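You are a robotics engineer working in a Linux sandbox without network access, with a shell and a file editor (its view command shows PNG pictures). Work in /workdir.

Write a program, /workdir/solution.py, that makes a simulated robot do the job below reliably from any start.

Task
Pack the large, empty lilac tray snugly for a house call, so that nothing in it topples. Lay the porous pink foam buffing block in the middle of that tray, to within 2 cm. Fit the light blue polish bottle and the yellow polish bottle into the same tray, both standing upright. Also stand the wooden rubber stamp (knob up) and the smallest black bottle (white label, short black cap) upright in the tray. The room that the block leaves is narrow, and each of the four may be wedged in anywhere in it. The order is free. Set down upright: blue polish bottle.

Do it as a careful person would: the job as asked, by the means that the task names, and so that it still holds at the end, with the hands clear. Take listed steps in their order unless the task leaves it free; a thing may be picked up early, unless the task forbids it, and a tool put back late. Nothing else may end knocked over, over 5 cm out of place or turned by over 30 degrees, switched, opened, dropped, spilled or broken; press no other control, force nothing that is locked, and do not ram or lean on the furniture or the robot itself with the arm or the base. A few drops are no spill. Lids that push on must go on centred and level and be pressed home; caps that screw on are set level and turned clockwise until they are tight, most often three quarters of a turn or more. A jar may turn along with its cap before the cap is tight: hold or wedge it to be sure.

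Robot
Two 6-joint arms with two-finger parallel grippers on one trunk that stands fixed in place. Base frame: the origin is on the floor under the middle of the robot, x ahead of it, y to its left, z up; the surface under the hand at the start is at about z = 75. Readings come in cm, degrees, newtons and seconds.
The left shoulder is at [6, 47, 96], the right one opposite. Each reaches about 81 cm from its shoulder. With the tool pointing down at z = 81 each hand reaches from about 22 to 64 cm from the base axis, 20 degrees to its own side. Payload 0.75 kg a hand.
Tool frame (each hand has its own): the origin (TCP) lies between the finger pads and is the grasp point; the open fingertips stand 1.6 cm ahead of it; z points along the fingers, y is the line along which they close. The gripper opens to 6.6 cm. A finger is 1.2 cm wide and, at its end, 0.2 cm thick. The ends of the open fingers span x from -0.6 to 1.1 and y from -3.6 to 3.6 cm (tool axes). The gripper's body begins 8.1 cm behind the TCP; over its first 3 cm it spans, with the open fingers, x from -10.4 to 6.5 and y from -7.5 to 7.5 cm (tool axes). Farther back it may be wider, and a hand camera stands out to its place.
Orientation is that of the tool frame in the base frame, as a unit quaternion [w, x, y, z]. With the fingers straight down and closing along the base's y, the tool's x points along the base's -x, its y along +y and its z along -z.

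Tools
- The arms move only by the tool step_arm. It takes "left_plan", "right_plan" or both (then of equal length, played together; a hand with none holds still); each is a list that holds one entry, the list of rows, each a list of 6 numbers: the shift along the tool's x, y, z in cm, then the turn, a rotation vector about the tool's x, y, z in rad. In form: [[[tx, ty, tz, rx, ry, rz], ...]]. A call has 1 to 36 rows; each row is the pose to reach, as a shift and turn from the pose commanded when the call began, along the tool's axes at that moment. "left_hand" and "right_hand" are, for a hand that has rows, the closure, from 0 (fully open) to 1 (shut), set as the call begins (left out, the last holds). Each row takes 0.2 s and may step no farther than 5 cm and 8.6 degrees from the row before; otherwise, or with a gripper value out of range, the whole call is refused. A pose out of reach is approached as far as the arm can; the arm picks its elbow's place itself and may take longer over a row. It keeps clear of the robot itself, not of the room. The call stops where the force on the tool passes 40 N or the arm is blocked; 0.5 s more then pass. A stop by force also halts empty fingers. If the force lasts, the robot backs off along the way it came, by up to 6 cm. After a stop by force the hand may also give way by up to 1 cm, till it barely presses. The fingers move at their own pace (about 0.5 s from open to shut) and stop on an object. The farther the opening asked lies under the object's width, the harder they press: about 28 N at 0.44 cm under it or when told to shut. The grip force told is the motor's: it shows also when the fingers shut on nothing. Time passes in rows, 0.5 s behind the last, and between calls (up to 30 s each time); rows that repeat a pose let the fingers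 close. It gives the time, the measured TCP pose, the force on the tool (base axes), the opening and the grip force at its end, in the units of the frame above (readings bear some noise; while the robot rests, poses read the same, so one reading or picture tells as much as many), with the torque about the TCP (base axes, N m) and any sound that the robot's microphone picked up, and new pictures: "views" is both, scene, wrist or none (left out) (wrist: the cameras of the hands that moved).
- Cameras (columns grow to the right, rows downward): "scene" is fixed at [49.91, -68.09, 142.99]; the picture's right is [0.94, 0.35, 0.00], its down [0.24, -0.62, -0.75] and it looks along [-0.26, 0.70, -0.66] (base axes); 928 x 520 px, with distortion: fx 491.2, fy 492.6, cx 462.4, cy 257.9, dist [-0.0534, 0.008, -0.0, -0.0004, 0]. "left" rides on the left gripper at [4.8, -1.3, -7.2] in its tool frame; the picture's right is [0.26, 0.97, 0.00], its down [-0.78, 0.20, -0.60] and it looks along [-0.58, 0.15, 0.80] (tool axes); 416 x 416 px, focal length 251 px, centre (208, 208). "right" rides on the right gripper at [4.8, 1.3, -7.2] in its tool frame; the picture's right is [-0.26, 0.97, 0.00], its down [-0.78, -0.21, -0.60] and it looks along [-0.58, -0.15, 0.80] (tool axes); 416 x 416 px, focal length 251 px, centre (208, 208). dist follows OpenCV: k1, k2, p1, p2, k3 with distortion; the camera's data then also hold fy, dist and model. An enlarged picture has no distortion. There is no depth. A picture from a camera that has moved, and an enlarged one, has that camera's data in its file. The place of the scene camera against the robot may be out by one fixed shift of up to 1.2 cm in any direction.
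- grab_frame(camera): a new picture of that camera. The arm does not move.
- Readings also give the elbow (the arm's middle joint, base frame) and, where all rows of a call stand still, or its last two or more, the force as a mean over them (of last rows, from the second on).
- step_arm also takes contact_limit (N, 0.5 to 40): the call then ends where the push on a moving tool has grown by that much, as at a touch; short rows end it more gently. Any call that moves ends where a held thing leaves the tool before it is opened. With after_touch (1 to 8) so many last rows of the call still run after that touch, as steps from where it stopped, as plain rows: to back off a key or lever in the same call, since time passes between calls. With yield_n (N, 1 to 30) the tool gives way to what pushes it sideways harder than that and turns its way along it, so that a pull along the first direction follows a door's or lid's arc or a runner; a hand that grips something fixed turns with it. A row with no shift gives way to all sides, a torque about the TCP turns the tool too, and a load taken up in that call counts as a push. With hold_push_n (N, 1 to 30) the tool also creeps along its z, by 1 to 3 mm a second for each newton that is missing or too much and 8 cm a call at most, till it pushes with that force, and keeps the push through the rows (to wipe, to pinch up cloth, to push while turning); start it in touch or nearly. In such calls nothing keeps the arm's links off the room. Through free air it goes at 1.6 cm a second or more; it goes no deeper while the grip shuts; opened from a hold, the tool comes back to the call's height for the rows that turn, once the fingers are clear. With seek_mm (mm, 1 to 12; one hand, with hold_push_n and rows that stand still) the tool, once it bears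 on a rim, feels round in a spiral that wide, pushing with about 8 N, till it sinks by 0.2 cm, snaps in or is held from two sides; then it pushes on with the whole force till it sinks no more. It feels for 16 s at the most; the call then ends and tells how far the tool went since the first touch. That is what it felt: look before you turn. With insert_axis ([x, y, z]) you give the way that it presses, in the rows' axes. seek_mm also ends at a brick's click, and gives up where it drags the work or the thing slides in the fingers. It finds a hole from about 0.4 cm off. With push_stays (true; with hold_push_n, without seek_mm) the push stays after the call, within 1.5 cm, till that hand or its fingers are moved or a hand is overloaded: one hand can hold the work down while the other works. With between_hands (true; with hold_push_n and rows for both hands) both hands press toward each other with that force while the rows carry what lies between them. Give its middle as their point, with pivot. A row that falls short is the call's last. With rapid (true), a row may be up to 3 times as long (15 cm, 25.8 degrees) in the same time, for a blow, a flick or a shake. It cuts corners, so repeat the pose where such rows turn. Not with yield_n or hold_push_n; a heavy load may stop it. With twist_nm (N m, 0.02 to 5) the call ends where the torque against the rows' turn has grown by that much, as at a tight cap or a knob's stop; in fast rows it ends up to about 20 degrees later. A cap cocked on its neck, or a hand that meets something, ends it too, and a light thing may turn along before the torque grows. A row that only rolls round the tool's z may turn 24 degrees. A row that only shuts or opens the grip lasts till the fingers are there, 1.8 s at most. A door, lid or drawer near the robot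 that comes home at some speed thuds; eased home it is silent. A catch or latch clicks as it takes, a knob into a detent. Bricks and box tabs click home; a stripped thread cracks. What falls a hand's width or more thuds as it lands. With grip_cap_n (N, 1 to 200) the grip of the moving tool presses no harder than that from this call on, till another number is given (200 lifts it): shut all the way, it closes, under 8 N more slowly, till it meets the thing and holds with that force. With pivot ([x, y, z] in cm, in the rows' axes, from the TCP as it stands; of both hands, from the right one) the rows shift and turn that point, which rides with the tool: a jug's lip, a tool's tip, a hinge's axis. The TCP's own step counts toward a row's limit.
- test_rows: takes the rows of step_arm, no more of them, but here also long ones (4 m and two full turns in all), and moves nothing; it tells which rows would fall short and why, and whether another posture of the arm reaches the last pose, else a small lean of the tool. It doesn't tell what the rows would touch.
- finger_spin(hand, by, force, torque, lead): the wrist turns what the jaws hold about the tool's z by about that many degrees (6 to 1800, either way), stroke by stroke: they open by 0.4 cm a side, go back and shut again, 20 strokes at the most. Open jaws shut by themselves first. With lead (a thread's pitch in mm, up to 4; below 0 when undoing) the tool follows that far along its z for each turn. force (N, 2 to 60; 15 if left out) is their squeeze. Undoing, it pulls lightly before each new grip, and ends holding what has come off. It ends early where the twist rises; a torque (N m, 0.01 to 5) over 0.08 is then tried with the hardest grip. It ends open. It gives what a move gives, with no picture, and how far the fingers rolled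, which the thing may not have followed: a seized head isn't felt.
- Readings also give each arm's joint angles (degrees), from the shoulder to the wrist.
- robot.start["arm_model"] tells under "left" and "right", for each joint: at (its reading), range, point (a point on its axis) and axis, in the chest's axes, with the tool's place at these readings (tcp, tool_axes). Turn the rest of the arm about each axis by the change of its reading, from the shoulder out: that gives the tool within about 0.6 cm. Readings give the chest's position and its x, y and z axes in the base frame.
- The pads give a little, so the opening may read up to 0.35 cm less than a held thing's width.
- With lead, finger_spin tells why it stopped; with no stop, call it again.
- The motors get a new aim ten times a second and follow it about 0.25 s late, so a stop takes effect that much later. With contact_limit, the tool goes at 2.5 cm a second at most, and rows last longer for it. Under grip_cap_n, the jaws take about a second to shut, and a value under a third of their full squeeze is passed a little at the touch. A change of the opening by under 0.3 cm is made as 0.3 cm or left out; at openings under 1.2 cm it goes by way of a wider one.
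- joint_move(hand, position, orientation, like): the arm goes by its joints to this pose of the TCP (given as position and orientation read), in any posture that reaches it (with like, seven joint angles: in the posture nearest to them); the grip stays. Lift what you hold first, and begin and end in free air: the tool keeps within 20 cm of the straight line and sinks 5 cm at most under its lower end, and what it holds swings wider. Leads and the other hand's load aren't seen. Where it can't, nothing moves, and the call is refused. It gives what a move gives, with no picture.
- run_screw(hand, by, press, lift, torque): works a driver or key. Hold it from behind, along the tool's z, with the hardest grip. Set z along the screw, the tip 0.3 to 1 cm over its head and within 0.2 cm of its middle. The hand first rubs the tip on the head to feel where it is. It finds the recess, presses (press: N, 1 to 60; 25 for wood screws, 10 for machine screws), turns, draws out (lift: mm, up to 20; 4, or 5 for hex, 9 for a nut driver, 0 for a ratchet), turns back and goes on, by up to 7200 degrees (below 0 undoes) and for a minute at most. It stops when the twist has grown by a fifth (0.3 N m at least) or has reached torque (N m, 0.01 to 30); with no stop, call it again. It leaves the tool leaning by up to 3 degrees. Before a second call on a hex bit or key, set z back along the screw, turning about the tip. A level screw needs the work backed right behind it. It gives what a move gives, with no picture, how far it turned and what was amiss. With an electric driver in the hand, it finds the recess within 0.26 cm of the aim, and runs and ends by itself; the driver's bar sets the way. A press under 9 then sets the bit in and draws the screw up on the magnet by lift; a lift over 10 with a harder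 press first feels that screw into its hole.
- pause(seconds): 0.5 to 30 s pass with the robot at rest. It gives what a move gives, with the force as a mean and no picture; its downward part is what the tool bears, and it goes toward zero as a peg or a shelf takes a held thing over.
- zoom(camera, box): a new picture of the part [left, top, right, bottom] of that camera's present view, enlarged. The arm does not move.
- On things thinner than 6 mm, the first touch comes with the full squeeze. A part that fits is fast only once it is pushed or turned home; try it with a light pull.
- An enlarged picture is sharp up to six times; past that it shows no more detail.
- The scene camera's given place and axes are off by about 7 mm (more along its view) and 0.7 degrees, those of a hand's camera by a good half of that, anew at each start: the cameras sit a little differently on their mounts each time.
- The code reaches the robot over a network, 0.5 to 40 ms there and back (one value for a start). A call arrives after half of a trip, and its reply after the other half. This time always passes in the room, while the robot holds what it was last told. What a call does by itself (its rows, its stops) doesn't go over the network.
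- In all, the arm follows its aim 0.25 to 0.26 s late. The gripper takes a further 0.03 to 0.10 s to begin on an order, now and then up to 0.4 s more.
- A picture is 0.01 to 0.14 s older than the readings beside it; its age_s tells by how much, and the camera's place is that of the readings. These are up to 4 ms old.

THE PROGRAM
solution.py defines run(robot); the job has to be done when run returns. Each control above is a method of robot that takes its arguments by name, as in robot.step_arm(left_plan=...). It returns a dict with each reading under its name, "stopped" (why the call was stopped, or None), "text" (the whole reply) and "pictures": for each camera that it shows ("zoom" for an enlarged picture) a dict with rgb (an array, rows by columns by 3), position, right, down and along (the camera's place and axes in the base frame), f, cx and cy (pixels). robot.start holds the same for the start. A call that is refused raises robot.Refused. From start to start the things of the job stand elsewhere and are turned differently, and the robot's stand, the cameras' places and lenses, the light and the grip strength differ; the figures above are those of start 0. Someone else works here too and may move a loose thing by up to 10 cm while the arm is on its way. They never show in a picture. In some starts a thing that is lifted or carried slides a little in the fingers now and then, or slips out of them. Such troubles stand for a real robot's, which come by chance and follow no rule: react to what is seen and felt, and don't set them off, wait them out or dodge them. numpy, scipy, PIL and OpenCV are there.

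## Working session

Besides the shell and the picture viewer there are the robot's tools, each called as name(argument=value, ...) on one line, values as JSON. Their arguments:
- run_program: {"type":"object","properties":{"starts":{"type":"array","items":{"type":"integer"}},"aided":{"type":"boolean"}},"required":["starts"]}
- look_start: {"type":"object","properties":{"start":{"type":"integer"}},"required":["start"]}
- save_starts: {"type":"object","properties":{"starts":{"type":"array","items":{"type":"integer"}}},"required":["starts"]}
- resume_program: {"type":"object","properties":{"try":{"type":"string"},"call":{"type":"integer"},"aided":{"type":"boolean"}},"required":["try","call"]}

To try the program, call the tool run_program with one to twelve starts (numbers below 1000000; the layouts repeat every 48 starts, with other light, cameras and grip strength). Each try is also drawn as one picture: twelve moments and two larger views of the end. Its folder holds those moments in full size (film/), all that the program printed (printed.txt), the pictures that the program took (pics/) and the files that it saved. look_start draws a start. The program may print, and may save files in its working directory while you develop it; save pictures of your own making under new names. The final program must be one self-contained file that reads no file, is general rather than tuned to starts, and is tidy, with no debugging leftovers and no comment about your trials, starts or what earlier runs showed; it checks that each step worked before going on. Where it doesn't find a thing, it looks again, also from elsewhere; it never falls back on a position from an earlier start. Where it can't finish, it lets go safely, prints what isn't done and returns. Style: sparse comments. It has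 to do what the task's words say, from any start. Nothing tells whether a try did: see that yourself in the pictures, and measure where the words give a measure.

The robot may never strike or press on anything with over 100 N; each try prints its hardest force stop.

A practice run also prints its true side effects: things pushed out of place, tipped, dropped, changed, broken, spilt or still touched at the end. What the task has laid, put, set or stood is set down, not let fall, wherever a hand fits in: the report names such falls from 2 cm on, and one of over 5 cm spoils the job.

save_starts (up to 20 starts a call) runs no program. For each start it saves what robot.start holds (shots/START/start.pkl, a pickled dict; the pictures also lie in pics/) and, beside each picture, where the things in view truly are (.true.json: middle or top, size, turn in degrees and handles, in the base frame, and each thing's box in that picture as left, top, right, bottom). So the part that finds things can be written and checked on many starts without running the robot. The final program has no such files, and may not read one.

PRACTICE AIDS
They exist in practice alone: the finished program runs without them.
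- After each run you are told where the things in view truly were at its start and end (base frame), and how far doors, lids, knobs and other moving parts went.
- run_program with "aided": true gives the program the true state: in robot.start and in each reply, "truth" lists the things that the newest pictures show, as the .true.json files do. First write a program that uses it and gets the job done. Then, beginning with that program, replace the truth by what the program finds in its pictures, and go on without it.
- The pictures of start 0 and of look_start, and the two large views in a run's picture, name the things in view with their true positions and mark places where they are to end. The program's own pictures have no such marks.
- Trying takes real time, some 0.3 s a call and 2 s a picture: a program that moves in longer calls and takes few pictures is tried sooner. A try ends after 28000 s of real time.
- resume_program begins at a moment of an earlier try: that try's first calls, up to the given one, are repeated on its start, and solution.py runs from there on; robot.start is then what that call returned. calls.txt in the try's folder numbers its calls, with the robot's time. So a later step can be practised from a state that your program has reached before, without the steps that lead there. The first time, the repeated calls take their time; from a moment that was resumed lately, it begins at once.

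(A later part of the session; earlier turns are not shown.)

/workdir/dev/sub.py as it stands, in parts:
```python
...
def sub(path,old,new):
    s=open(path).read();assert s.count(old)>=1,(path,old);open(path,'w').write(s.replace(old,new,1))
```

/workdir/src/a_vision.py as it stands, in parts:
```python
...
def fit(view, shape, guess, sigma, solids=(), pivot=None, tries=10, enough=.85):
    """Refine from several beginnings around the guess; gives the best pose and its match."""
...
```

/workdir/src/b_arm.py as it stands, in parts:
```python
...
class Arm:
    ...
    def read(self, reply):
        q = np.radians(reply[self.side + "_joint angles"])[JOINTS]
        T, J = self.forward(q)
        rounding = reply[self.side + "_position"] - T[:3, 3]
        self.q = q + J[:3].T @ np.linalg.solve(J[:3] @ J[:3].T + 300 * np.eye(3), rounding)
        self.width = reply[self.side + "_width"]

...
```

```bash
cd /workdir && cat src/c_job.py
```

```text
# ---------------------------------------------------------------- room in the tray

# Places (x, y, yaw) in the tray for the block, two polish bottles, the stamp and the black bottle.
LAYOUT = np.array([[.21, -.83, -.151], [.03, 2.34, 0], [3.34, 1.84, 0], [-3.03, 2.64, 0], [-3.84, -2.84, 0]])
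SIGNS = np.array([[1, 1], [1, -1], [-1, -1], [-1, 1]])


def spin(yaw):
    return np.array([[np.cos(yaw), -np.sin(yaw)], [np.sin(yaw), np.cos(yaw)]])


def corners(thing, place):
    return place[:2] + (SIGNS * thing.half) @ spin(place[2]).T


def distances(points, thing, place):
    out = abs((points - place[:2]) @ spin(place[2])) - thing.half
    return norm(np.maximum(out, 0), axis=1) + np.minimum(out.max(1), 0) - thing.radius


def gaps(free, fixed):
    """The gaps from each free thing to the walls and to every other thing."""
    found, others = [], dict(fixed)
    for a, here in free.items():
        found += list((INNER - abs(corners(a, here))).min(0) - a.radius)
        found += [min(distances(corners(a, here), b, there).min() - a.radius,
                      distances(corners(b, there), a, here).min() - b.radius) for b, there in others.items()]
        others[a] = here
    return np.array(found)


def arrange(free, fixed):
    """Shift the places that are still free so that the narrowest gap is as wide as can be."""
    first = np.array(list(free.values()))

    def tightness(x):
        places = dict(zip(free, first + x.reshape(-1, 3) * [1, 1, .25]))
        astray = sum(max(0, norm(p[:2]) - 1.1) ** 2 for thing, p in places.items() if thing.half[0] > 3)
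        return .05 * np.logaddexp.reduce(-gaps(places, fixed) / .05) + .01 * x @ x + astray

    x = minimize(tightness, np.zeros(first.size), method="L-BFGS-B", options=dict(maxiter=30)).x
    return dict(zip(free, first + x.reshape(-1, 3) * [1, 1, .25]))


# ---------------------------------------------------------------- the job

CARRY = 9.5
HOVER = TABLE + 12.5
ATTEMPTS = 8
RIMS = np.r_[box(np.linspace(-5, 5, 11), (-4.5, 4.5), (1.8,)), box((-5.5, 5.5), np.linspace(-4, 4, 11), (1.8,))]
# Heights of the load's foot on the way into the tray, each with the error that is allowed there.
DESCENT = ((CARRY - FLOOR, .45), (4.5, .22), (3, .17), (1.8, .17), (.5, .25))


def hover(T):
    return raised(T, max(6.5, HOVER - T[2, 3]))


def backed(T):
    """The tool drawn back along its own axis to the hover height, so that it still looks at the same place."""
    return frame(-np.clip(T[:3, 2] * [1, 1, 0] * 1.1 * (hover(T) - T)[2, 3], -6, 6)) @ hover(T)


def turns(thing, T):
    """The turns about its own axis that leave the thing the same; if it is toppled, the one with its y level."""
    angles = np.arange(0, 6.28, thing.period or np.pi / 12)
    if lean_of(T) > .3:
        angles = [np.arctan2(-T[2, 1], -T[2, 0])]
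    return [flat(0, 0, 0, a) for a in angles]


def grasps(thing):
    """Tool poses in the thing's frame, each with a cost."""
    if thing.toppled:
        return [(frame((-.3, 0, thing.grip), pointing(0, tilt)), 0) for tilt in np.radians([56, 64, 45, 30])]
    headings = np.arange(6) * np.pi / 12 if thing.shape is STAMP else [0]
    return [(frame(UP * thing.grip, pointing(heading, tilt)) @ frame((-.2, 0, 0)), 4 * tilt ** 2)
            for tilt in np.radians([0, 12, 22, 32]) for heading in headings]


def surface(thing, T):
    """Points all over a thing."""
    if thing.shape is TRAY:
        return apply(T, RIMS)
    return apply(T, np.concatenate([np.r_[p[::3], (p[::3] + p[::-3]) / 2] for p in thing.shape.parts]))


def clearance(hand, T, points):
    """About how far the hand at T stays from the points and from the table."""
    points = apply(inv(T), points)
    return min(min((points @ planes[:, :3].T + planes[:, 3]).max(1).min(initial=9) for planes in hand.planes),
               apply(T, hand.points)[:, 2].min() - TABLE + .7)


class Job:
    def __init__(self, robot):
        self.robot = robot
        self.tray, *self.items = make_things()
        self.block = self.items[0]
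        self.arms = [Arm(robot, side) for side in ("left", "right")]
        self.overview = View(robot.start["pictures"]["scene"])
        self.slots, self.packed, self.ground = {}, {}, []

    def others(self, thing):
        return {other: other.pose for other in (self.tray, *self.items) if other is not thing and other.pose is not None}

    def in_tray(self, place):
        return self.tray.pose @ flat(place[0], place[1], FLOOR, place[2])

    def place_of(self, T):
        T = inv(self.tray.pose) @ T
        return np.array([T[0, 3], T[1, 3], yaw_of(T)])

    def over_tray(self, T):
        return self.tray.pose is not None and (abs(self.place_of(T)[:2]) < INNER).all()

    def set_pose(self, thing, T):
        thing.pose = T
        for other, place in self.packed.items():
            other.pose = self.in_tray(place)

    # ---- seeing

    def in_the_way(self, thing, arm=None):
        """The solids that may hide the thing."""
        solids = arm.solids() if arm else []
        for other, T in self.others(thing).items():
            if thing is not self.tray or other in self.packed or arm and other is arm.load or not self.over_tray(T):
                solids += (WALLS if other is self.tray else other.shape).solids(T, .08)
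        return solids

    def shows(self, arm, view, thing):
        return len(outline(view, thing.shape, thing.pose, self.in_the_way(thing, arm))[0]) >= 35

    def sight(self, arm, view, thing, spread):
        """Fit a resting thing near its known place. As it rests level, it also shows how the hand leans."""
        guess, tcp, solids = thing.pose, arm.pose[:3, 3], self.in_the_way(thing, arm)
        if thing.toppled:
            sigma, pivot = [spread, spread, .5 * spread, .06, .06, .15], apply(guess, UP * thing.height / 2)
        else:
            sigma = [spread, spread, min(spread, .6), arm.doubt, arm.doubt, min(.25, .15 * spread) if thing.period else .005]
            pivot = np.r_[guess[:2, 3], tcp[2]]
        T, match = fit(view, thing.shape, guess, sigma, solids, pivot, int(6 + 10 * spread), .95 if thing is self.tray else .85)
        if match < .5 or spread >= 1 and colour_match(view, thing, T, solids) < .1:
            return False
        if not thing.toppled:
            fix = about(tcp, righting(T[:3, 2]))
            fix[2, 3] += TABLE + FLOOR * (thing is not self.tray and self.over_tray(T)) - (fix @ T)[2, 3]
            arm.correct(fix @ arm.pose)
            arm.doubt = max(.012, arm.doubt * (.3 if thing is self.tray else .7))
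            view.pose, T = fix @ view.pose, fix @ T
        self.set_pose(thing, T)
        return True

    def search(self, view, thing, around=None, arm=None):
        """Search a picture for the thing, standing or else lying; gives its pose and a score."""
        places = grid(WORK_X, WORK_Y, 5, TABLE)
        if around is not None:
            places = grid((-15, 15), (-15, 15), 5, TABLE) + around * [1, 1, 0]
        taken = [T[:3, 3] for other, T in self.others(thing).items() if self.tray not in (other, thing)] + thing.ruled_out
        solids, slack = (self.in_the_way(thing, arm), max(.02, arm.doubt)) if arm else ((), .01)
        T, score = detect(view, thing, places, False, solids, taken, slack)
        T = T if T is None else flat(T[0, 3], T[1, 3], TABLE, yaw_of(T))
        if score < .7 and thing.height > 3 and thing.attempts:
            return max((T, score), detect(view, thing, places, True, solids, taken, slack), key=lambda found: found[1])
        return T, score

    def seek(self, arm, view, thing):
        """Find a thing at or around its known place in a hand's picture."""
        if self.sight(arm, view, thing, 1.3):
            return True
        T, score = self.search(view, thing, thing.pose[:3, 3], arm)
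        if score > .4:
            self.set_pose(thing, T)
        return score > .4 and self.sight(arm, view, thing, 1.0)

    def lookout(self, point, distance, swing=0.0):
        """Take a hand's picture of a point on the table; gives the arm and the view."""
        options = []
        for arm in self.arms:
            heading = arm.bearing(frame(point, pointing(0)))[1] + swing
            for tilt in (0, .2, .4, .6):
                T = frame([*point[:2], TABLE], pointing(heading, tilt)) @ frame((-1.5, 0, -distance))
                if arm.solve(T) is not None and T[0, 3] > 18:
                    options.append((arm.strain(T) + 3 * tilt ** 2 + 99 * bool(self.other(arm).load), arm, T))
        if not options:
            return None, None
        _, arm, T = min(options, key=lambda option: option[0])
        self.park(self.other(arm))
        arm.move(raised(T, max(0, TABLE + CARRY + arm.held[2, 3] - T[2, 3])) if arm.load else T, 3)
        return arm, arm.view()

    def pictures_of(self, thing):
        """Ever wider looks for a thing: over its last place, by the scene camera, then all over the table."""
        last = None if thing.pose is None else thing.pose[:3, 3]
        if last is not None:
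            yield *self.lookout(last, 21), last
        for arm in self.arms:
            self.park(arm)
        yield None, View(self.robot.grab_frame(camera="scene")["pictures"]["scene"], self.overview.pose), None
        for swing in () if last is None else (1.4, -1.4):
            yield *self.lookout(last, 21, swing), last
        for point in grid((26, 42), (-40, 32), 16, TABLE)[[0, 1, 2, 3, 4, 9, 8, 7, 6, 5]]:
            yield *self.lookout(point, 21), point

    def find(self, thing):
        best = (None, .35)
        for arm, view, around in self.pictures_of(thing):
            if view:
                best = max(best, self.search(view, thing, around, arm), key=lambda found: found[1])
            if best[1] > .5:
                break
        if best[0] is None:
            thing.attempts += ATTEMPTS // 2
            thing.ruled_out.clear()
            raise Trouble(f"the {thing.name} is not to be seen")
        self.set_pose(thing, best[0])

    def sight_load(self, arm, view):
        """Measure how the load sits in the fingers."""
        thing, tool = arm.load, arm.pose
        if arm.width < .5 * thing.width:
            raise Trouble(f"the {thing.name} is not in the fingers")
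        shape = block_shape(arm.width + .1) if thing is self.block else thing.shape
        own = copy(view)
        own.pose = arm.mount
        solids = [planes @ tool for planes in self.in_the_way(thing, arm)]
        sigma = [.12, .08, .3, .012, .04, .04 if thing.period else .003]
        T, match = fit(own, shape, arm.held, sigma, solids, np.zeros(3), 4, .7)
        if match < .6:
            T, match = fit(own, shape, arm.held, np.multiply(sigma, [3, 2, 3, 2, 4, 3]), solids, np.zeros(3), 20)
        if match > .45:
            arm.held = T
        thing.pose = tool @ arm.held
        return match > .45

    def sight_packed(self, arm, view, spread=.15):
        """Measure where the packed things stand; gives those that are seen to stand on the tray's floor."""
        seen = set()
        for thing in [thing for thing in self.packed if self.shows(arm, view, thing)]:
            sigma = [spread, spread, .02, .003, .003, .3 * spread if thing.period else .003]
            T, match = fit(view, thing.shape, thing.pose, sigma, self.in_the_way(thing, arm), None, int(25 * spread), .7)
            if match > .55:
                change = self.place_of(T) - self.packed[thing]
                self.packed[thing] = self.packed[thing] + np.r_[change[:2], wrap(change[2])] * (.6 if spread < .2 else .9)
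                thing.pose = self.in_tray(self.packed[thing])
                seen.add(thing)
        return seen

    def look_at_tray(self, swing=0.0):
        for _ in range(3):
            if self.tray.pose is not None:
                arm, view = self.lookout(self.tray.pose[:3, 3], 15.5, swing)
                if view and self.seek(arm, view, self.tray):
                    return arm, view
                swing = 0
            self.find(self.tray)
        raise Trouble("the tray is not to be seen from above")

    def inspect(self):
        """Look into the tray from several sides; what is not seen well placed there has to be packed again."""
        unseen = set(self.packed)
        for swing in (0, 1.2, -1.2, 2.2):
            arm, view = self.look_at_tray(swing)
            unseen -= self.sight_packed(arm, view, .3 if swing == 0 else .6)
            if not unseen:
                break
        for thing, place in list(self.packed.items()):
            if thing in unseen or gaps({thing: place}, {}).min() < -.4 or thing is self.block and norm(place[:2]) > 1.8:
                del self.packed[thing]

    # ---- planning

    def obstacles(self, others):
        return (np.concatenate([surface(other, T) for other, T in others.items()]),
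                [solid for other, T in others.items() if other.height > 3 for solid in other.shape.solids(T, .3)])

    def opening(self, thing):
        return thing.width + (1.2 if self.over_tray(thing.pose) else 2.2)

    def best_turn(self, arm, thing, T, grasp, opening, obstacles):
        """The cheapest of the equal ways to hold the thing at T: its cost and the turn."""
        points, solids = obstacles
        jaws, found = fingers(opening), []
        hand = Shape(jaws.parts + PALM)
        middle, rims = apply(T, UP * np.linspace(.2, .8, 5)[:, None] * thing.height), apply(self.tray.pose, RIMS)
        for same in turns(thing, T):
            tool = T @ same @ grasp
            cost = max(arm.strain(tool), arm.strain(raised(tool, CARRY)))
            if cost > 60:
                continue
            room = clearance(hand, tool, points)
            cost += 3 * max(0, 1 - room) ** 2 + 30 * max(0, .3 - room) + 3 * (1 - arm.sees(tool, middle, solids).mean())
            if self.over_tray(T):
                seen = arm.sees(tool, rims, solids + jaws.solids(tool)).reshape(2, -1).sum(1)
                cost += 2 * np.exp(-seen / 2.5).sum()
            found.append((cost, same))
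        for cost, same in sorted(found, key=lambda f: f[0]):
            if all(arm.solve(raised(T @ same @ grasp, height)) is not None for height in (0, CARRY)):
                return cost, same
        return np.inf, None

    def transfer(self, thing, here, there, others, ways=None):
        """The cheapest way to take a thing from one pose to another: cost, arm, grasp and the turns at both ends."""
        obstacles, best = self.obstacles(others), (np.inf, None, None, None, None)
        upright = copy(thing)
        upright.pose = there if here is None else here
        for arm, grasp, cost in ways or [(arm, *grasp) for grasp in grasps(upright) for arm in self.arms]:
            ends = []
            for T, opening in ((there, thing.width + .9), (here, self.opening(upright))):
                skip = T is None or cost > best[0]
                extra, same = (0, None) if skip else self.best_turn(arm, thing, T, grasp, opening, obstacles)
                cost, ends = cost + extra, [same, *ends]
            if cost < best[0]:
                best = (cost, arm, grasp, *ends)
        return best

    def choose_layout(self):
        """Of the layout's mirror images, take the one that is easiest to fill."""
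        options = []
        for sx, sy in SIGNS:
            slots = dict(zip(self.items, LAYOUT * [sx, sy, sx * sy]))
            others, cost = {self.tray: self.tray.pose}, 0
            for thing, place in slots.items():
                cost += min(100, self.transfer(thing, None, self.in_tray(place), others)[0])
                others[thing] = self.in_tray(place)
            options.append((cost, slots))
        self.slots = min(options, key=lambda option: option[0])[1]

    def rearrange(self):
        """Share out the room that is left; gives the narrowest gap."""
        free = arrange({thing: place for thing, place in self.slots.items() if thing not in self.packed}, self.packed)
        self.slots.update(free)
        return gaps(free, self.packed).min()

    def make_room(self):
        """If the rest no longer fits, the thing that is most in the way has to be set again."""
        if self.rearrange() < .1 and self.packed:
            waiting = {thing: place for thing, place in self.slots.items() if thing not in self.packed}

            def room_without(thing):
                fixed = {other: place for other, place in self.packed.items() if other is not thing}
                return gaps(arrange({**waiting, thing: self.slots[thing]}, fixed), fixed).min() - .1 * (thing is self.block)

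            culprit = max(self.packed, key=room_without)
            if room_without(culprit) > .15 and culprit.attempts < ATTEMPTS - 2:
                del self.packed[culprit]
                self.rearrange()

    def free_spots(self, thing):
        """Bare places that both arms reach. They lie between where things stood, and so surely on the table."""
        bare, sides = self.overview.likeness((0, 0, 0), (.08, .1, .45)), ConvexHull(self.ground).equations
        points = self.obstacles(self.others(thing))[0]
        patch = grid((-3, 3), (-3, 3), 1, 0) * [1 + thing.half[0] / 6, 1, 1]
        spots = []
        for p in grid(WORK_X, (-20, 20), 1.5, TABLE):
            outside = (sides @ np.r_[p[:2], 1]).max()
            room = norm(points[:, :2] - p[:2], axis=1).min() - max(1.5, .8 * thing.half[0])
            if outside < .5 and room > 1.5:
                far = max(norm(p[:2] - arm.shoulder[:2]) for arm in self.arms)
                spots.append((max(0, 4.5 - room) ** 2 / 2 + (max(0, far - 54) / 4) ** 2 + max(0, outside + 2) ** 2 / 3
                              + 2 * (1 - lookup(bare, self.overview.pixels(p + patch)).mean()), p))
        chosen = []
        for cost, p in sorted(spots, key=lambda spot: spot[0]):
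            if len(chosen) < 4 and all(norm(p - T[:3, 3]) > 2.5 for _, T in chosen):
                chosen.append((cost, flat(*p)))
        return chosen

    def plan(self, thing, here, ways=None, direct=True):
        """Straight into the tray if that can be done well, else to a spot where it is gripped anew."""
        others, slot = self.others(thing), self.in_tray(self.slots[thing])
        best, spot = self.transfer(thing, here, slot, others, ways), None
        least = best[0] + 100 * (not direct or thing.toppled)
        for unease, T in self.free_spots(thing) if least > 3 else []:
            first = self.transfer(thing, here, T, others, ways)
            cost = 1 + thing.attempts + .3 * unease + first[0] + self.transfer(thing, T, slot, others)[0]
            if cost < least:
                best, spot, least = first, T, cost
        if best[0] > 60:
            raise Trouble(f"there is no way to move the {thing.name}")
        return (*best[1:], spot)

    # ---- handling

    def other(self, arm):
        return self.arms[arm is self.arms[0]]

    def rise(self, arm):
        height = TABLE + CARRY - arm.load.pose[2, 3] if arm.load else hover(arm.pose)[2, 3] - arm.pose[2, 3]
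        if height > 1 and arm.pose[2, 3] < HOVER + 2:
            arm.move(raised(arm.pose, height), 1.2)

    def park(self, arm):
        if not arm.load and norm(arm.pose[:3, 3] - arm.rest[:3, 3]) > 4:
            arm.move(arm.rest, 3)

    def approach(self, thing):
        """Bring a hand over the thing and see it from there; gives the arm and the grasp."""
        for _ in range(5):
            if thing.pose is None:
                self.find(thing)
            arm, grasp, same, _, _ = self.plan(thing, thing.pose)
            thing.pose = thing.pose @ same
            before = self.others(None)
            self.park(self.other(arm))
            arm.move(backed(thing.pose @ grasp), 3)
            view = arm.view()
            if not self.seek(arm, view, thing):
                thing.ruled_out.append(thing.pose[:3, 3])
                self.find(thing)
                continue
            thing.ruled_out.clear()
            for other, T in self.others(thing).items():
                if other not in self.packed and norm((T - thing.pose)[:3, 3]) < 11 and self.shows(arm, view, other):
                    self.seek(arm, view, other)
            if all(norm((T - other.pose)[:3, 3]) < 1.6 and norm((T - other.pose)[:3, :3]) < .35 for other, T in before.items()):
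                return arm, grasp
        raise Trouble(f"the {thing.name} is not to be seen from above")

    def pick(self, thing):
        arm, grasp = self.approach(thing)
        arm.jaws(self.opening(thing))
        arm.move(hover(thing.pose @ grasp))
        above = surface(thing, thing.pose)[:, 2].max() + 2.6 - (thing.pose @ grasp)[2, 3]
        for height, tolerance in ((above, .5), (0, .25)):
            for _ in range(3):
                arm.move(raised(thing.pose @ grasp, height), 1.2)
                if not self.sight(arm, arm.view(), thing, .4):
                    raise Trouble(f"the {thing.name} is no longer under the hand")
                miss = norm((arm.pose - raised(thing.pose @ grasp, height))[:3, 3] * [1, 1, .6])
                if miss < tolerance + .1:
                    break
            if miss > .9:
                raise Trouble(f"the hand does not get to the {thing.name}")
        arm.load, arm.held = thing, inv(arm.pose) @ thing.pose
        arm.held[1, 3] *= .3
        arm.jaws(0, thing.force)
        self.sight_load(arm, arm.view())
        self.rise(arm)

    def lower(self, arm, goal, stages, press, watch):
        """Bring the load down in stages, looking and correcting at each, till it rests on the goal."""
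        thing = arm.load
        for height, tolerance in stages:
            for _ in range(5):
                arm.move(raised(goal(), height) @ inv(arm.held), 1.2)
                watch(height)
                miss = (thing.pose - raised(goal(), height))[:3, 3]
                if miss[2] > .6 and height < 2:
                    raise Trouble(f"the {thing.name} has met something on its way down")
                if norm(miss * [1, 1, .3]) < tolerance and lean_of(thing.pose) < .05:
                    break
        arm.move(raised(goal(), -press) @ inv(arm.held), .5, touching=True)
        watch(0)

    def release(self, arm):
        arm.load, thing = None, arm.load
        arm.jaws(max(arm.width, thing.width) + .9)
        grasp = arm.pose
        self.rise(arm)
        arm.move(backed(grasp))
        arm.jaws(OPEN)

    def set_aside(self, arm, goal):
        thing = arm.load
        arm.move(raised(goal, CARRY) @ inv(arm.held))
        self.lower(arm, lambda: goal, ((4, .8), (1.2, .6)), .45, lambda _: self.sight_load(arm, arm.view()))
        self.release(arm)
        thing.pose = goal
        if not self.sight(arm, arm.view(), thing, .6):
            raise Trouble(f"the {thing.name} does not stand where it was set down")

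    def set_in_tray(self, arm, same):
        thing, first = arm.load, self.tray.pose

        def goal():
            return self.in_tray(self.slots[thing]) @ same

        def watch(height):
            view = arm.view()
            self.sight_load(arm, view)
            if height == CARRY:
                seen = self.sight(arm, view, self.tray, .5) or self.seek(arm, view, self.tray)
            else:
                seen = not self.shows(arm, view, self.tray) or self.sight(arm, view, self.tray, .25)
            thing.pose = arm.pose @ arm.held
            if not seen or norm((self.tray.pose - first)[:3, 3]) > 3:
                raise Trouble("the tray is not where it was")
            if height > 2:
                self.sight_packed(arm, view)
                self.rearrange()

        tool = raised(goal(), CARRY) @ inv(arm.held)
        arm.move(frame(tool[:3, 2] * [-CARRY, -CARRY, 0]) @ tool)
        watch(CARRY)
        self.lower(arm, goal, DESCENT, .2, watch)
        if thing.pose[2, 3] > TABLE + FLOOR + .5:
            raise Trouble(f"the {thing.name} does not get down to the tray's floor")
        place = self.place_of(thing.pose)
        self.release(arm)
        self.packed[thing] = place
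        view = arm.view()
        if not (self.sight(arm, view, self.tray, .4) and thing in self.sight_packed(arm, view, .25)):
            self.inspect()

    def deliver(self, arm):
        thing = arm.load
        seen = self.sight_load(arm, arm.view())
        direct = seen and abs(arm.held[2, 2]) > .75 and thing.attempts < ATTEMPTS
        _, _, _, same, spot = self.plan(thing, None, [(arm, inv(arm.held), 0)], direct)
        if spot is None:
            self.set_in_tray(arm, same)
        else:
            self.set_aside(arm, spot @ same)

    def recover(self):
        """Get the hands clear, and see what the tray holds now."""
        for arm in self.arms:
            if arm.load and arm.width < .5 * arm.load.width:
                arm.load.pose = flat(*arm.load.pose[:2, 3], TABLE, yaw_of(arm.load.pose))
                arm.load = None
            self.rise(arm)
            if not arm.load:
                arm.jaws(OPEN)
        self.inspect()

    def prepare(self):
        for thing in (self.tray, *self.items):
            T, score = self.search(self.overview, thing)
            thing.pose = T if score > .35 else None
        for arm in self.arms:
            arm.calibrate()
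        before = self.tray.pose
        self.look_at_tray()
        if before is not None and norm((self.tray.pose - before)[:3, 3]) < 4:
            shift = frame((self.tray.pose - before)[:3, 3])
            self.overview.pose = shift @ self.overview.pose
            for thing, T in self.others(self.tray).items():
                thing.pose = shift @ T
        self.ground = [T[:2, 3] for T in self.others(None).values()] + list(apply(self.tray.pose, box((-3, 3), (-2, 2), (0,)))[:, :2])
        self.choose_layout()

    def waiting(self):
        return [thing for thing in self.items if thing not in self.packed and thing.attempts < ATTEMPTS]

    def advance(self):
        """Do the next step; gives False once nothing is left to do."""
        holder = next((arm for arm in self.arms if arm.load), None)
        if holder:
            self.deliver(holder)
        elif not self.slots:
            self.prepare()
        elif self.waiting():
            self.make_room()
            thing = self.waiting()[0]
            thing.attempts += 1
            self.pick(thing)
        else:
            self.inspect()
            return bool(self.waiting())
        return True

    def finish(self):
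        """Let go of what is still held, down on whatever is under it, and take the hands away."""
        for arm in self.arms:
            with suppress(Trouble):
                if arm.load:
                    arm.move(raised(arm.pose, TABLE - surface(arm.load, arm.load.pose)[:, 2].min()), .5, touching=True)
            with suppress(Trouble):
                if arm.load:
                    self.release(arm)
                self.rise(arm)
                self.park(arm)

    def run(self):
        troubles = []
        while len(troubles) < 16:
            try:
                if troubles and troubles[-1] and self.slots:
                    self.recover()
                    troubles[-1] = None
                if not self.advance():
                    break
            except Trouble as trouble:
                print("Trying again:", trouble)
                troubles.append(trouble)
                for arm in self.arms:
                    if arm.load:
                        arm.load.attempts += 1
        self.finish()
        missing = [thing.name for thing in self.items if thing not in self.packed]
        print(f"Not packed: {', '.join(missing)}." if missing else "All five things are in the tray.")


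def run(robot):
    Job(robot).run()
```

```bash
cd /workdir && cat dev/build.sh dev/suffix.py dev/sub.py dev/show.py dev/tt.py dev/reg.py && dev/build.sh && python -c "import solution"
```

```text
#!/bin/bash
cd /workdir
if [ "$1" = final ]; then cat src/a_vision.py src/b_arm.py src/c_job.py > solution.py; else cat src/a_vision.py src/b_arm.py src/c_job.py dev/suffix.py > solution.py; fi
(cd /tmp && python -c "import sys;sys.path.insert(0,\"/workdir\");import solution") && wc -l solution.py


# ================= development logging
import pickle as _pk, time as _tm, traceback as _tb
np.set_printoptions(precision=2, suppress=True, linewidth=200)
_L, _S = [], dict(call=0, truth={}, t0=_tm.time(), time=0)
_NM = {'swab tray': 'tray', 'buffing block': 'buffing block', 'sky polish bottle': 'blue bottle',
       'lemon polish bottle': 'yellow bottle', 'rubber stamp': 'stamp', 'primer bottle': 'black bottle'}


class _Robot:
    def __init__(s, r):
        s.r, s.start, s.Refused = r, r.start, r.Refused

    def __getattr__(s, name):
        def call(**k):
            o = getattr(s.r, name)(**k)
            _S['call'] += 1
            _S['time'] = o.get('time', _S['time'])
            for t in o.get('truth') or []:
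                if t['name'] in _NM and 'centre' in t:
                    _S['truth'][_NM[t['name']]] = t
            if name == 'step_arm':
                _L.append(dict(kind='step', call=_S['call'], r={a: b for a, b in o.items() if a not in ('pictures', 'text', 'truth')}))
            return o
        return call


_OUT = open('trace.txt', 'w')
def _say(*a):
    print(f"[{_S['call']:3d} {_S['time']:5.0f}s]", *a, file=_OUT, flush=True)
    if a[0] in ('END',):
        print(f"[{_S['call']:3d}]", *a)


_vi = View.__init__
def _view_init(s, picture, pose=None):
    _vi(s, picture, pose)
    s.call = _S['call']
    _L.append(dict(kind='view', call=s.call, f=s.f, centre=s.centre, pose=s.pose.copy(), truth=dict(_S['truth']),
                   png=cv2.imencode('.jpg', s.rgb[..., ::-1], [cv2.IMWRITE_JPEG_QUALITY, 97, cv2.IMWRITE_JPEG_SAMPLING_FACTOR, cv2.IMWRITE_JPEG_SAMPLING_FACTOR_444])[1]))
View.__init__ = _view_init

_fit = fit
def fit(view, shape, guess, sigma, solids=(), pivot=None, tries=10, enough=.85):
    T, m = _fit(view, shape, guess, sigma, solids, pivot, tries, enough)
    import sys
    fr = sys._getframe(1)
    th = fr.f_locals.get('thing')
    uv = view.pixels(apply(T, outline(view, shape, T, solids)[0]))
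    _L.append(dict(kind='fit', call=view.call, by=fr.f_code.co_name, name=th.name if th else 'fingers', pose=view.pose.copy(), guess=guess, sigma=sigma,
                   solids=[s.astype(np.float32) for s in solids], pivot=pivot, T=T, match=m, uv=uv, parts=shape.parts if shape.light == .5 else None))
    d = T[:3, 3] - guess[:3, 3]
    _say('   fit', fr.f_code.co_name, th.name if th else 'fingers', f'm={m:.2f} n={len(uv)}', 'd', d, 'rot', np.degrees(turn_of(T[:3, :3] @ guess[:3, :3].T)).round(1))
    return T, m

_det = detect
def detect(view, thing, places, lying=False, *a, **k):
    T, s = _det(view, thing, places, lying, *a, **k)
    _say('   detect', thing.name, 'lying' if lying else '', f'{s:.2f}', None if T is None else T[:3, 3])
    if T is not None:
        _L.append(dict(kind='fit', call=view.call, by='detect', name=thing.name, T=T, match=s, uv=view.pixels(apply(T, outline(view, thing.shape, T)[0]))))
    return T, s

_mv = Arm.move
def _move(s, T, *a, **k):
    q0, aim0, lag0, sag0 = s.q, s.aim, s.friction.copy(), s.sag
    _mv(s, T, *a, **k)
    p = s.held[:3, 3] if s.load else np.zeros(3)
    e = apply(s.pose, p) - apply(T, p)
    _L.append(dict(kind='move', call=_S['call'], side=s.side, T=T, q0=q0, aim0=aim0, lag0=lag0, sag0=sag0, goal=s.solve(T), q=s.q, aim=s.aim, e=e, k=k, load=bool(s.load)))
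    _say('  move', s.side[0], apply(T, p), 'miss', e, 'w', s.width)
Arm.move = _move

_tr = Trouble.__init__
def _trouble(s, *a):
    _say('TROUBLE', *a, {n[:3]: (t['centre'], t['tilt']) for n, t in _S['truth'].items()})
    _tr(s, *a)
Trouble.__init__ = _trouble


def _rel(name):
    t = _S['truth']
    if 'tray' in t and name in t:
        c = spin(np.radians(t['tray']['yaw'])).T @ (np.array(t[name]['centre'][:2]) - t['tray']['centre'][:2])
        return np.r_[c, wrap(np.radians(t[name]['yaw'] - t['tray']['yaw']), np.pi), t[name]['tilt'], t[name]['foot_top_z'][0]]


def _wrap(name, show):
    f = getattr(Job, name, None)
    if f is None:
        return
    def g(s, *a, **k):
        o = f(s, *a, **k)
        show(s, o, *a)
        return o
    setattr(Job, name, g)


def _show_plan(s, o, thing, here, *a):
    arm, grasp, same, there, spot = o[:5]
    _say('PLAN', thing.name, arm.side, 'at', thing.pose[:3, 3], 'tilt', round(np.degrees(np.pi - lean_of(grasp))), 'reach/roll', None if here is None else np.array(arm.bearing(here @ same @ grasp))[[0, 2]],
         'spot', None if spot is None else spot[:3, 3], 'there', np.array(arm.bearing((s.in_tray(s.slots[thing]) if spot is None else spot) @ there @ grasp))[[0, 2]])


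def _show_bring(s, o, *a):
    _say('DONE', 'skew', [np.degrees(turn_of(a.skew)).round(1) for a in s.arms], 'shift', np.array([a.shift[2] for a in s.arms]), f"real {_tm.time() - _S['t0']:.0f}s")
    for t, p in s.packed.items():
        _say('   packed', t.name, p, 'slot', s.slots[t], 'true', _rel(t.name))


def _show_re(s, o):
    free = {t: p for t, p in s.slots.items() if t not in s.packed}
    if free:
        _say('   room', round(gaps(free, s.packed).min(), 2))


_wrap('plan', _show_plan); _wrap('deliver', _show_bring); _wrap('rearrange', _show_re)
_run = run
def run(robot):
    try:
        _run(_Robot(robot))
    except Exception:
        print('CRASH', _tb.format_exc())
    _say('END', f"real {_tm.time() - _S['t0']:.0f}s")
    _pk.dump(_L, open('log.pkl', 'wb'))
A,B,C,D='src/a_vision.py','src/b_arm.py','src/c_job.py','dev/suffix.py'
def sub(path,old,new):
    s=open(path).read();assert s.count(old)>=1,(path,old);open(path,'w').write(s.replace(old,new,1))
import pickle,sys,cv2,numpy as np
sys.path.insert(0,'dev');from mont import mont
L=pickle.load(open('runs/'+sys.argv[1]+'/log.pkl','rb'));a,b=int(sys.argv[2]),int(sys.argv[3]);size=int(sys.argv[4]) if len(sys.argv)>4 else 416
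ims=[];lab=[]
for l in L:
    if l['kind']=='view' and a<=l['call']<=b:
        im=cv2.imdecode(l['png'],1)[...,::-1].copy();t=str(l['call'])
        for f in L:
            if f['kind']=='fit' and f['call']==l['call']:
                for u in f['uv']:cv2.circle(im,(int(u[0]*8),int(u[1]*8)),5,(0,255,0) if f['match']>.5 else (255,0,0),-1,cv2.LINE_AA,3)
                t+=f" {f['name'][:3]}{f['match']:.2f}"
        ims.append(im);lab.append(t)
ims,lab=ims[:12],lab[:12]
mont(ims,cols=min(len(ims),1260//size),size=size,labels=lab)
import pickle,sys,numpy as np
np.set_printoptions(precision=2,suppress=True,linewidth=220)
L=pickle.load(open('runs/'+sys.argv[1]+'/log.pkl','rb'));last={}
for l in L:
    if l['kind']=='view' and int(sys.argv[2])<=l['call']<=int(sys.argv[3]):
        o=''
        for n,t in l['truth'].items():
            v=(t['centre'],t['yaw'],t['tilt'],t['foot_top_z'][0])
            if last.get(n,v)!=v and (len(sys.argv)<5 or n[:3] in sys.argv[4]):o+=f' {n[:3]} {v}'
            last[n]=v
        if o:print(l['call'],o)
import pickle,sys,glob
exec(''.join(open(f'src/{n}.py').read() for n in('a_vision','b_arm')))
np.set_printoptions(precision=2,suppress=True,linewidth=220)
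class R:pass
rows=[];E={}
for d in sorted(glob.glob('runs/'+sys.argv[1]+'*')):
    L=pickle.load(open(d+'/log.pkl','rb'));r=R();r.start=pickle.load(open(f"shots/{int(d.split('start')[1])%48 if int(d.split('start')[1])%48<32 else 0}/start.pkl",'rb'));A={s:Arm(r,s) for s in('left','right')}
    fr={}
    for l in L:
        if l['kind']!='move' or l['k'].get('touching'):continue
        a=A[l['side']];tr=l['goal']-l['q0'];fr[l['side']]=np.degrees(l['lag0'])
        def f(q):
            T=a.forward(q)[0];w=apply(T,a.wrist)-a.shoulder;el=a.points[2]-a.shoulder
            e=turn(a.axes[1]*(q[1]-a.zero[1]))@el;u=np.cross(a.axes[1],UP);u*=np.sign(u@(a.points[4]-a.shoulder));return np.array([np.hypot(*w[:2]),np.hypot(*w[:2])-e@u,norm(w)])
        long=abs(tr).max()>=.25
        E.setdefault('long' if long else 'tiny' if abs(tr).max()<.015 else 'short',[]).append([np.hypot(*l['e'][:2]),abs(l['e'][2])])
        if long:rows.append(np.r_[np.degrees(l['goal']-l['q']),f(l['goal'])-f(l['q0']),np.sign(tr)])
    print(d,fr['left'],fr['right'], 'maxF',max(norm(l['r'][s+'_contact_force']) for l in L if l['kind']=='step' for s in A).round())
X=np.array(rows)
for j in(0,1,2,4):
    M=np.c_[X[:,6:8]/10,X[:,9+j],np.ones(len(X))];c=np.linalg.lstsq(M,X[:,j],rcond=None)[0];print(j,c,X[:,j].std().round(2),(X[:,j]-M@c).std().round(2))
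for k,v in E.items():print(k,len(v),np.percentile(v,[50,90,100],axis=0).T)
1294 solution.py
```

```bash
cd /workdir && python - <<'E'
exec(open('dev/sub.py').read())
sub(C,"""        T, match = fit(own, shape, arm.held, sigma, solids, np.zeros(3), 4, .7)
        if match < .6:
            T, match = fit(own, shape, arm.held, np.multiply(sigma, [3, 2, 3, 2, 4, 3]), solids, np.zeros(3), 20)
""","""        T, match = fit(own, shape, arm.held, sigma, solids, np.zeros(3), 4, .75)
        if match < .72:
            wider = fit(own, shape, arm.held, np.multiply(sigma, [3, 2, 2, 2, 4, 3]), solids, np.zeros(3), 20)
            T, match = wider if wider[1] > match + .04 else (T, match)
""")
E
dev/build.sh
```

```text
1295 solution.py
```

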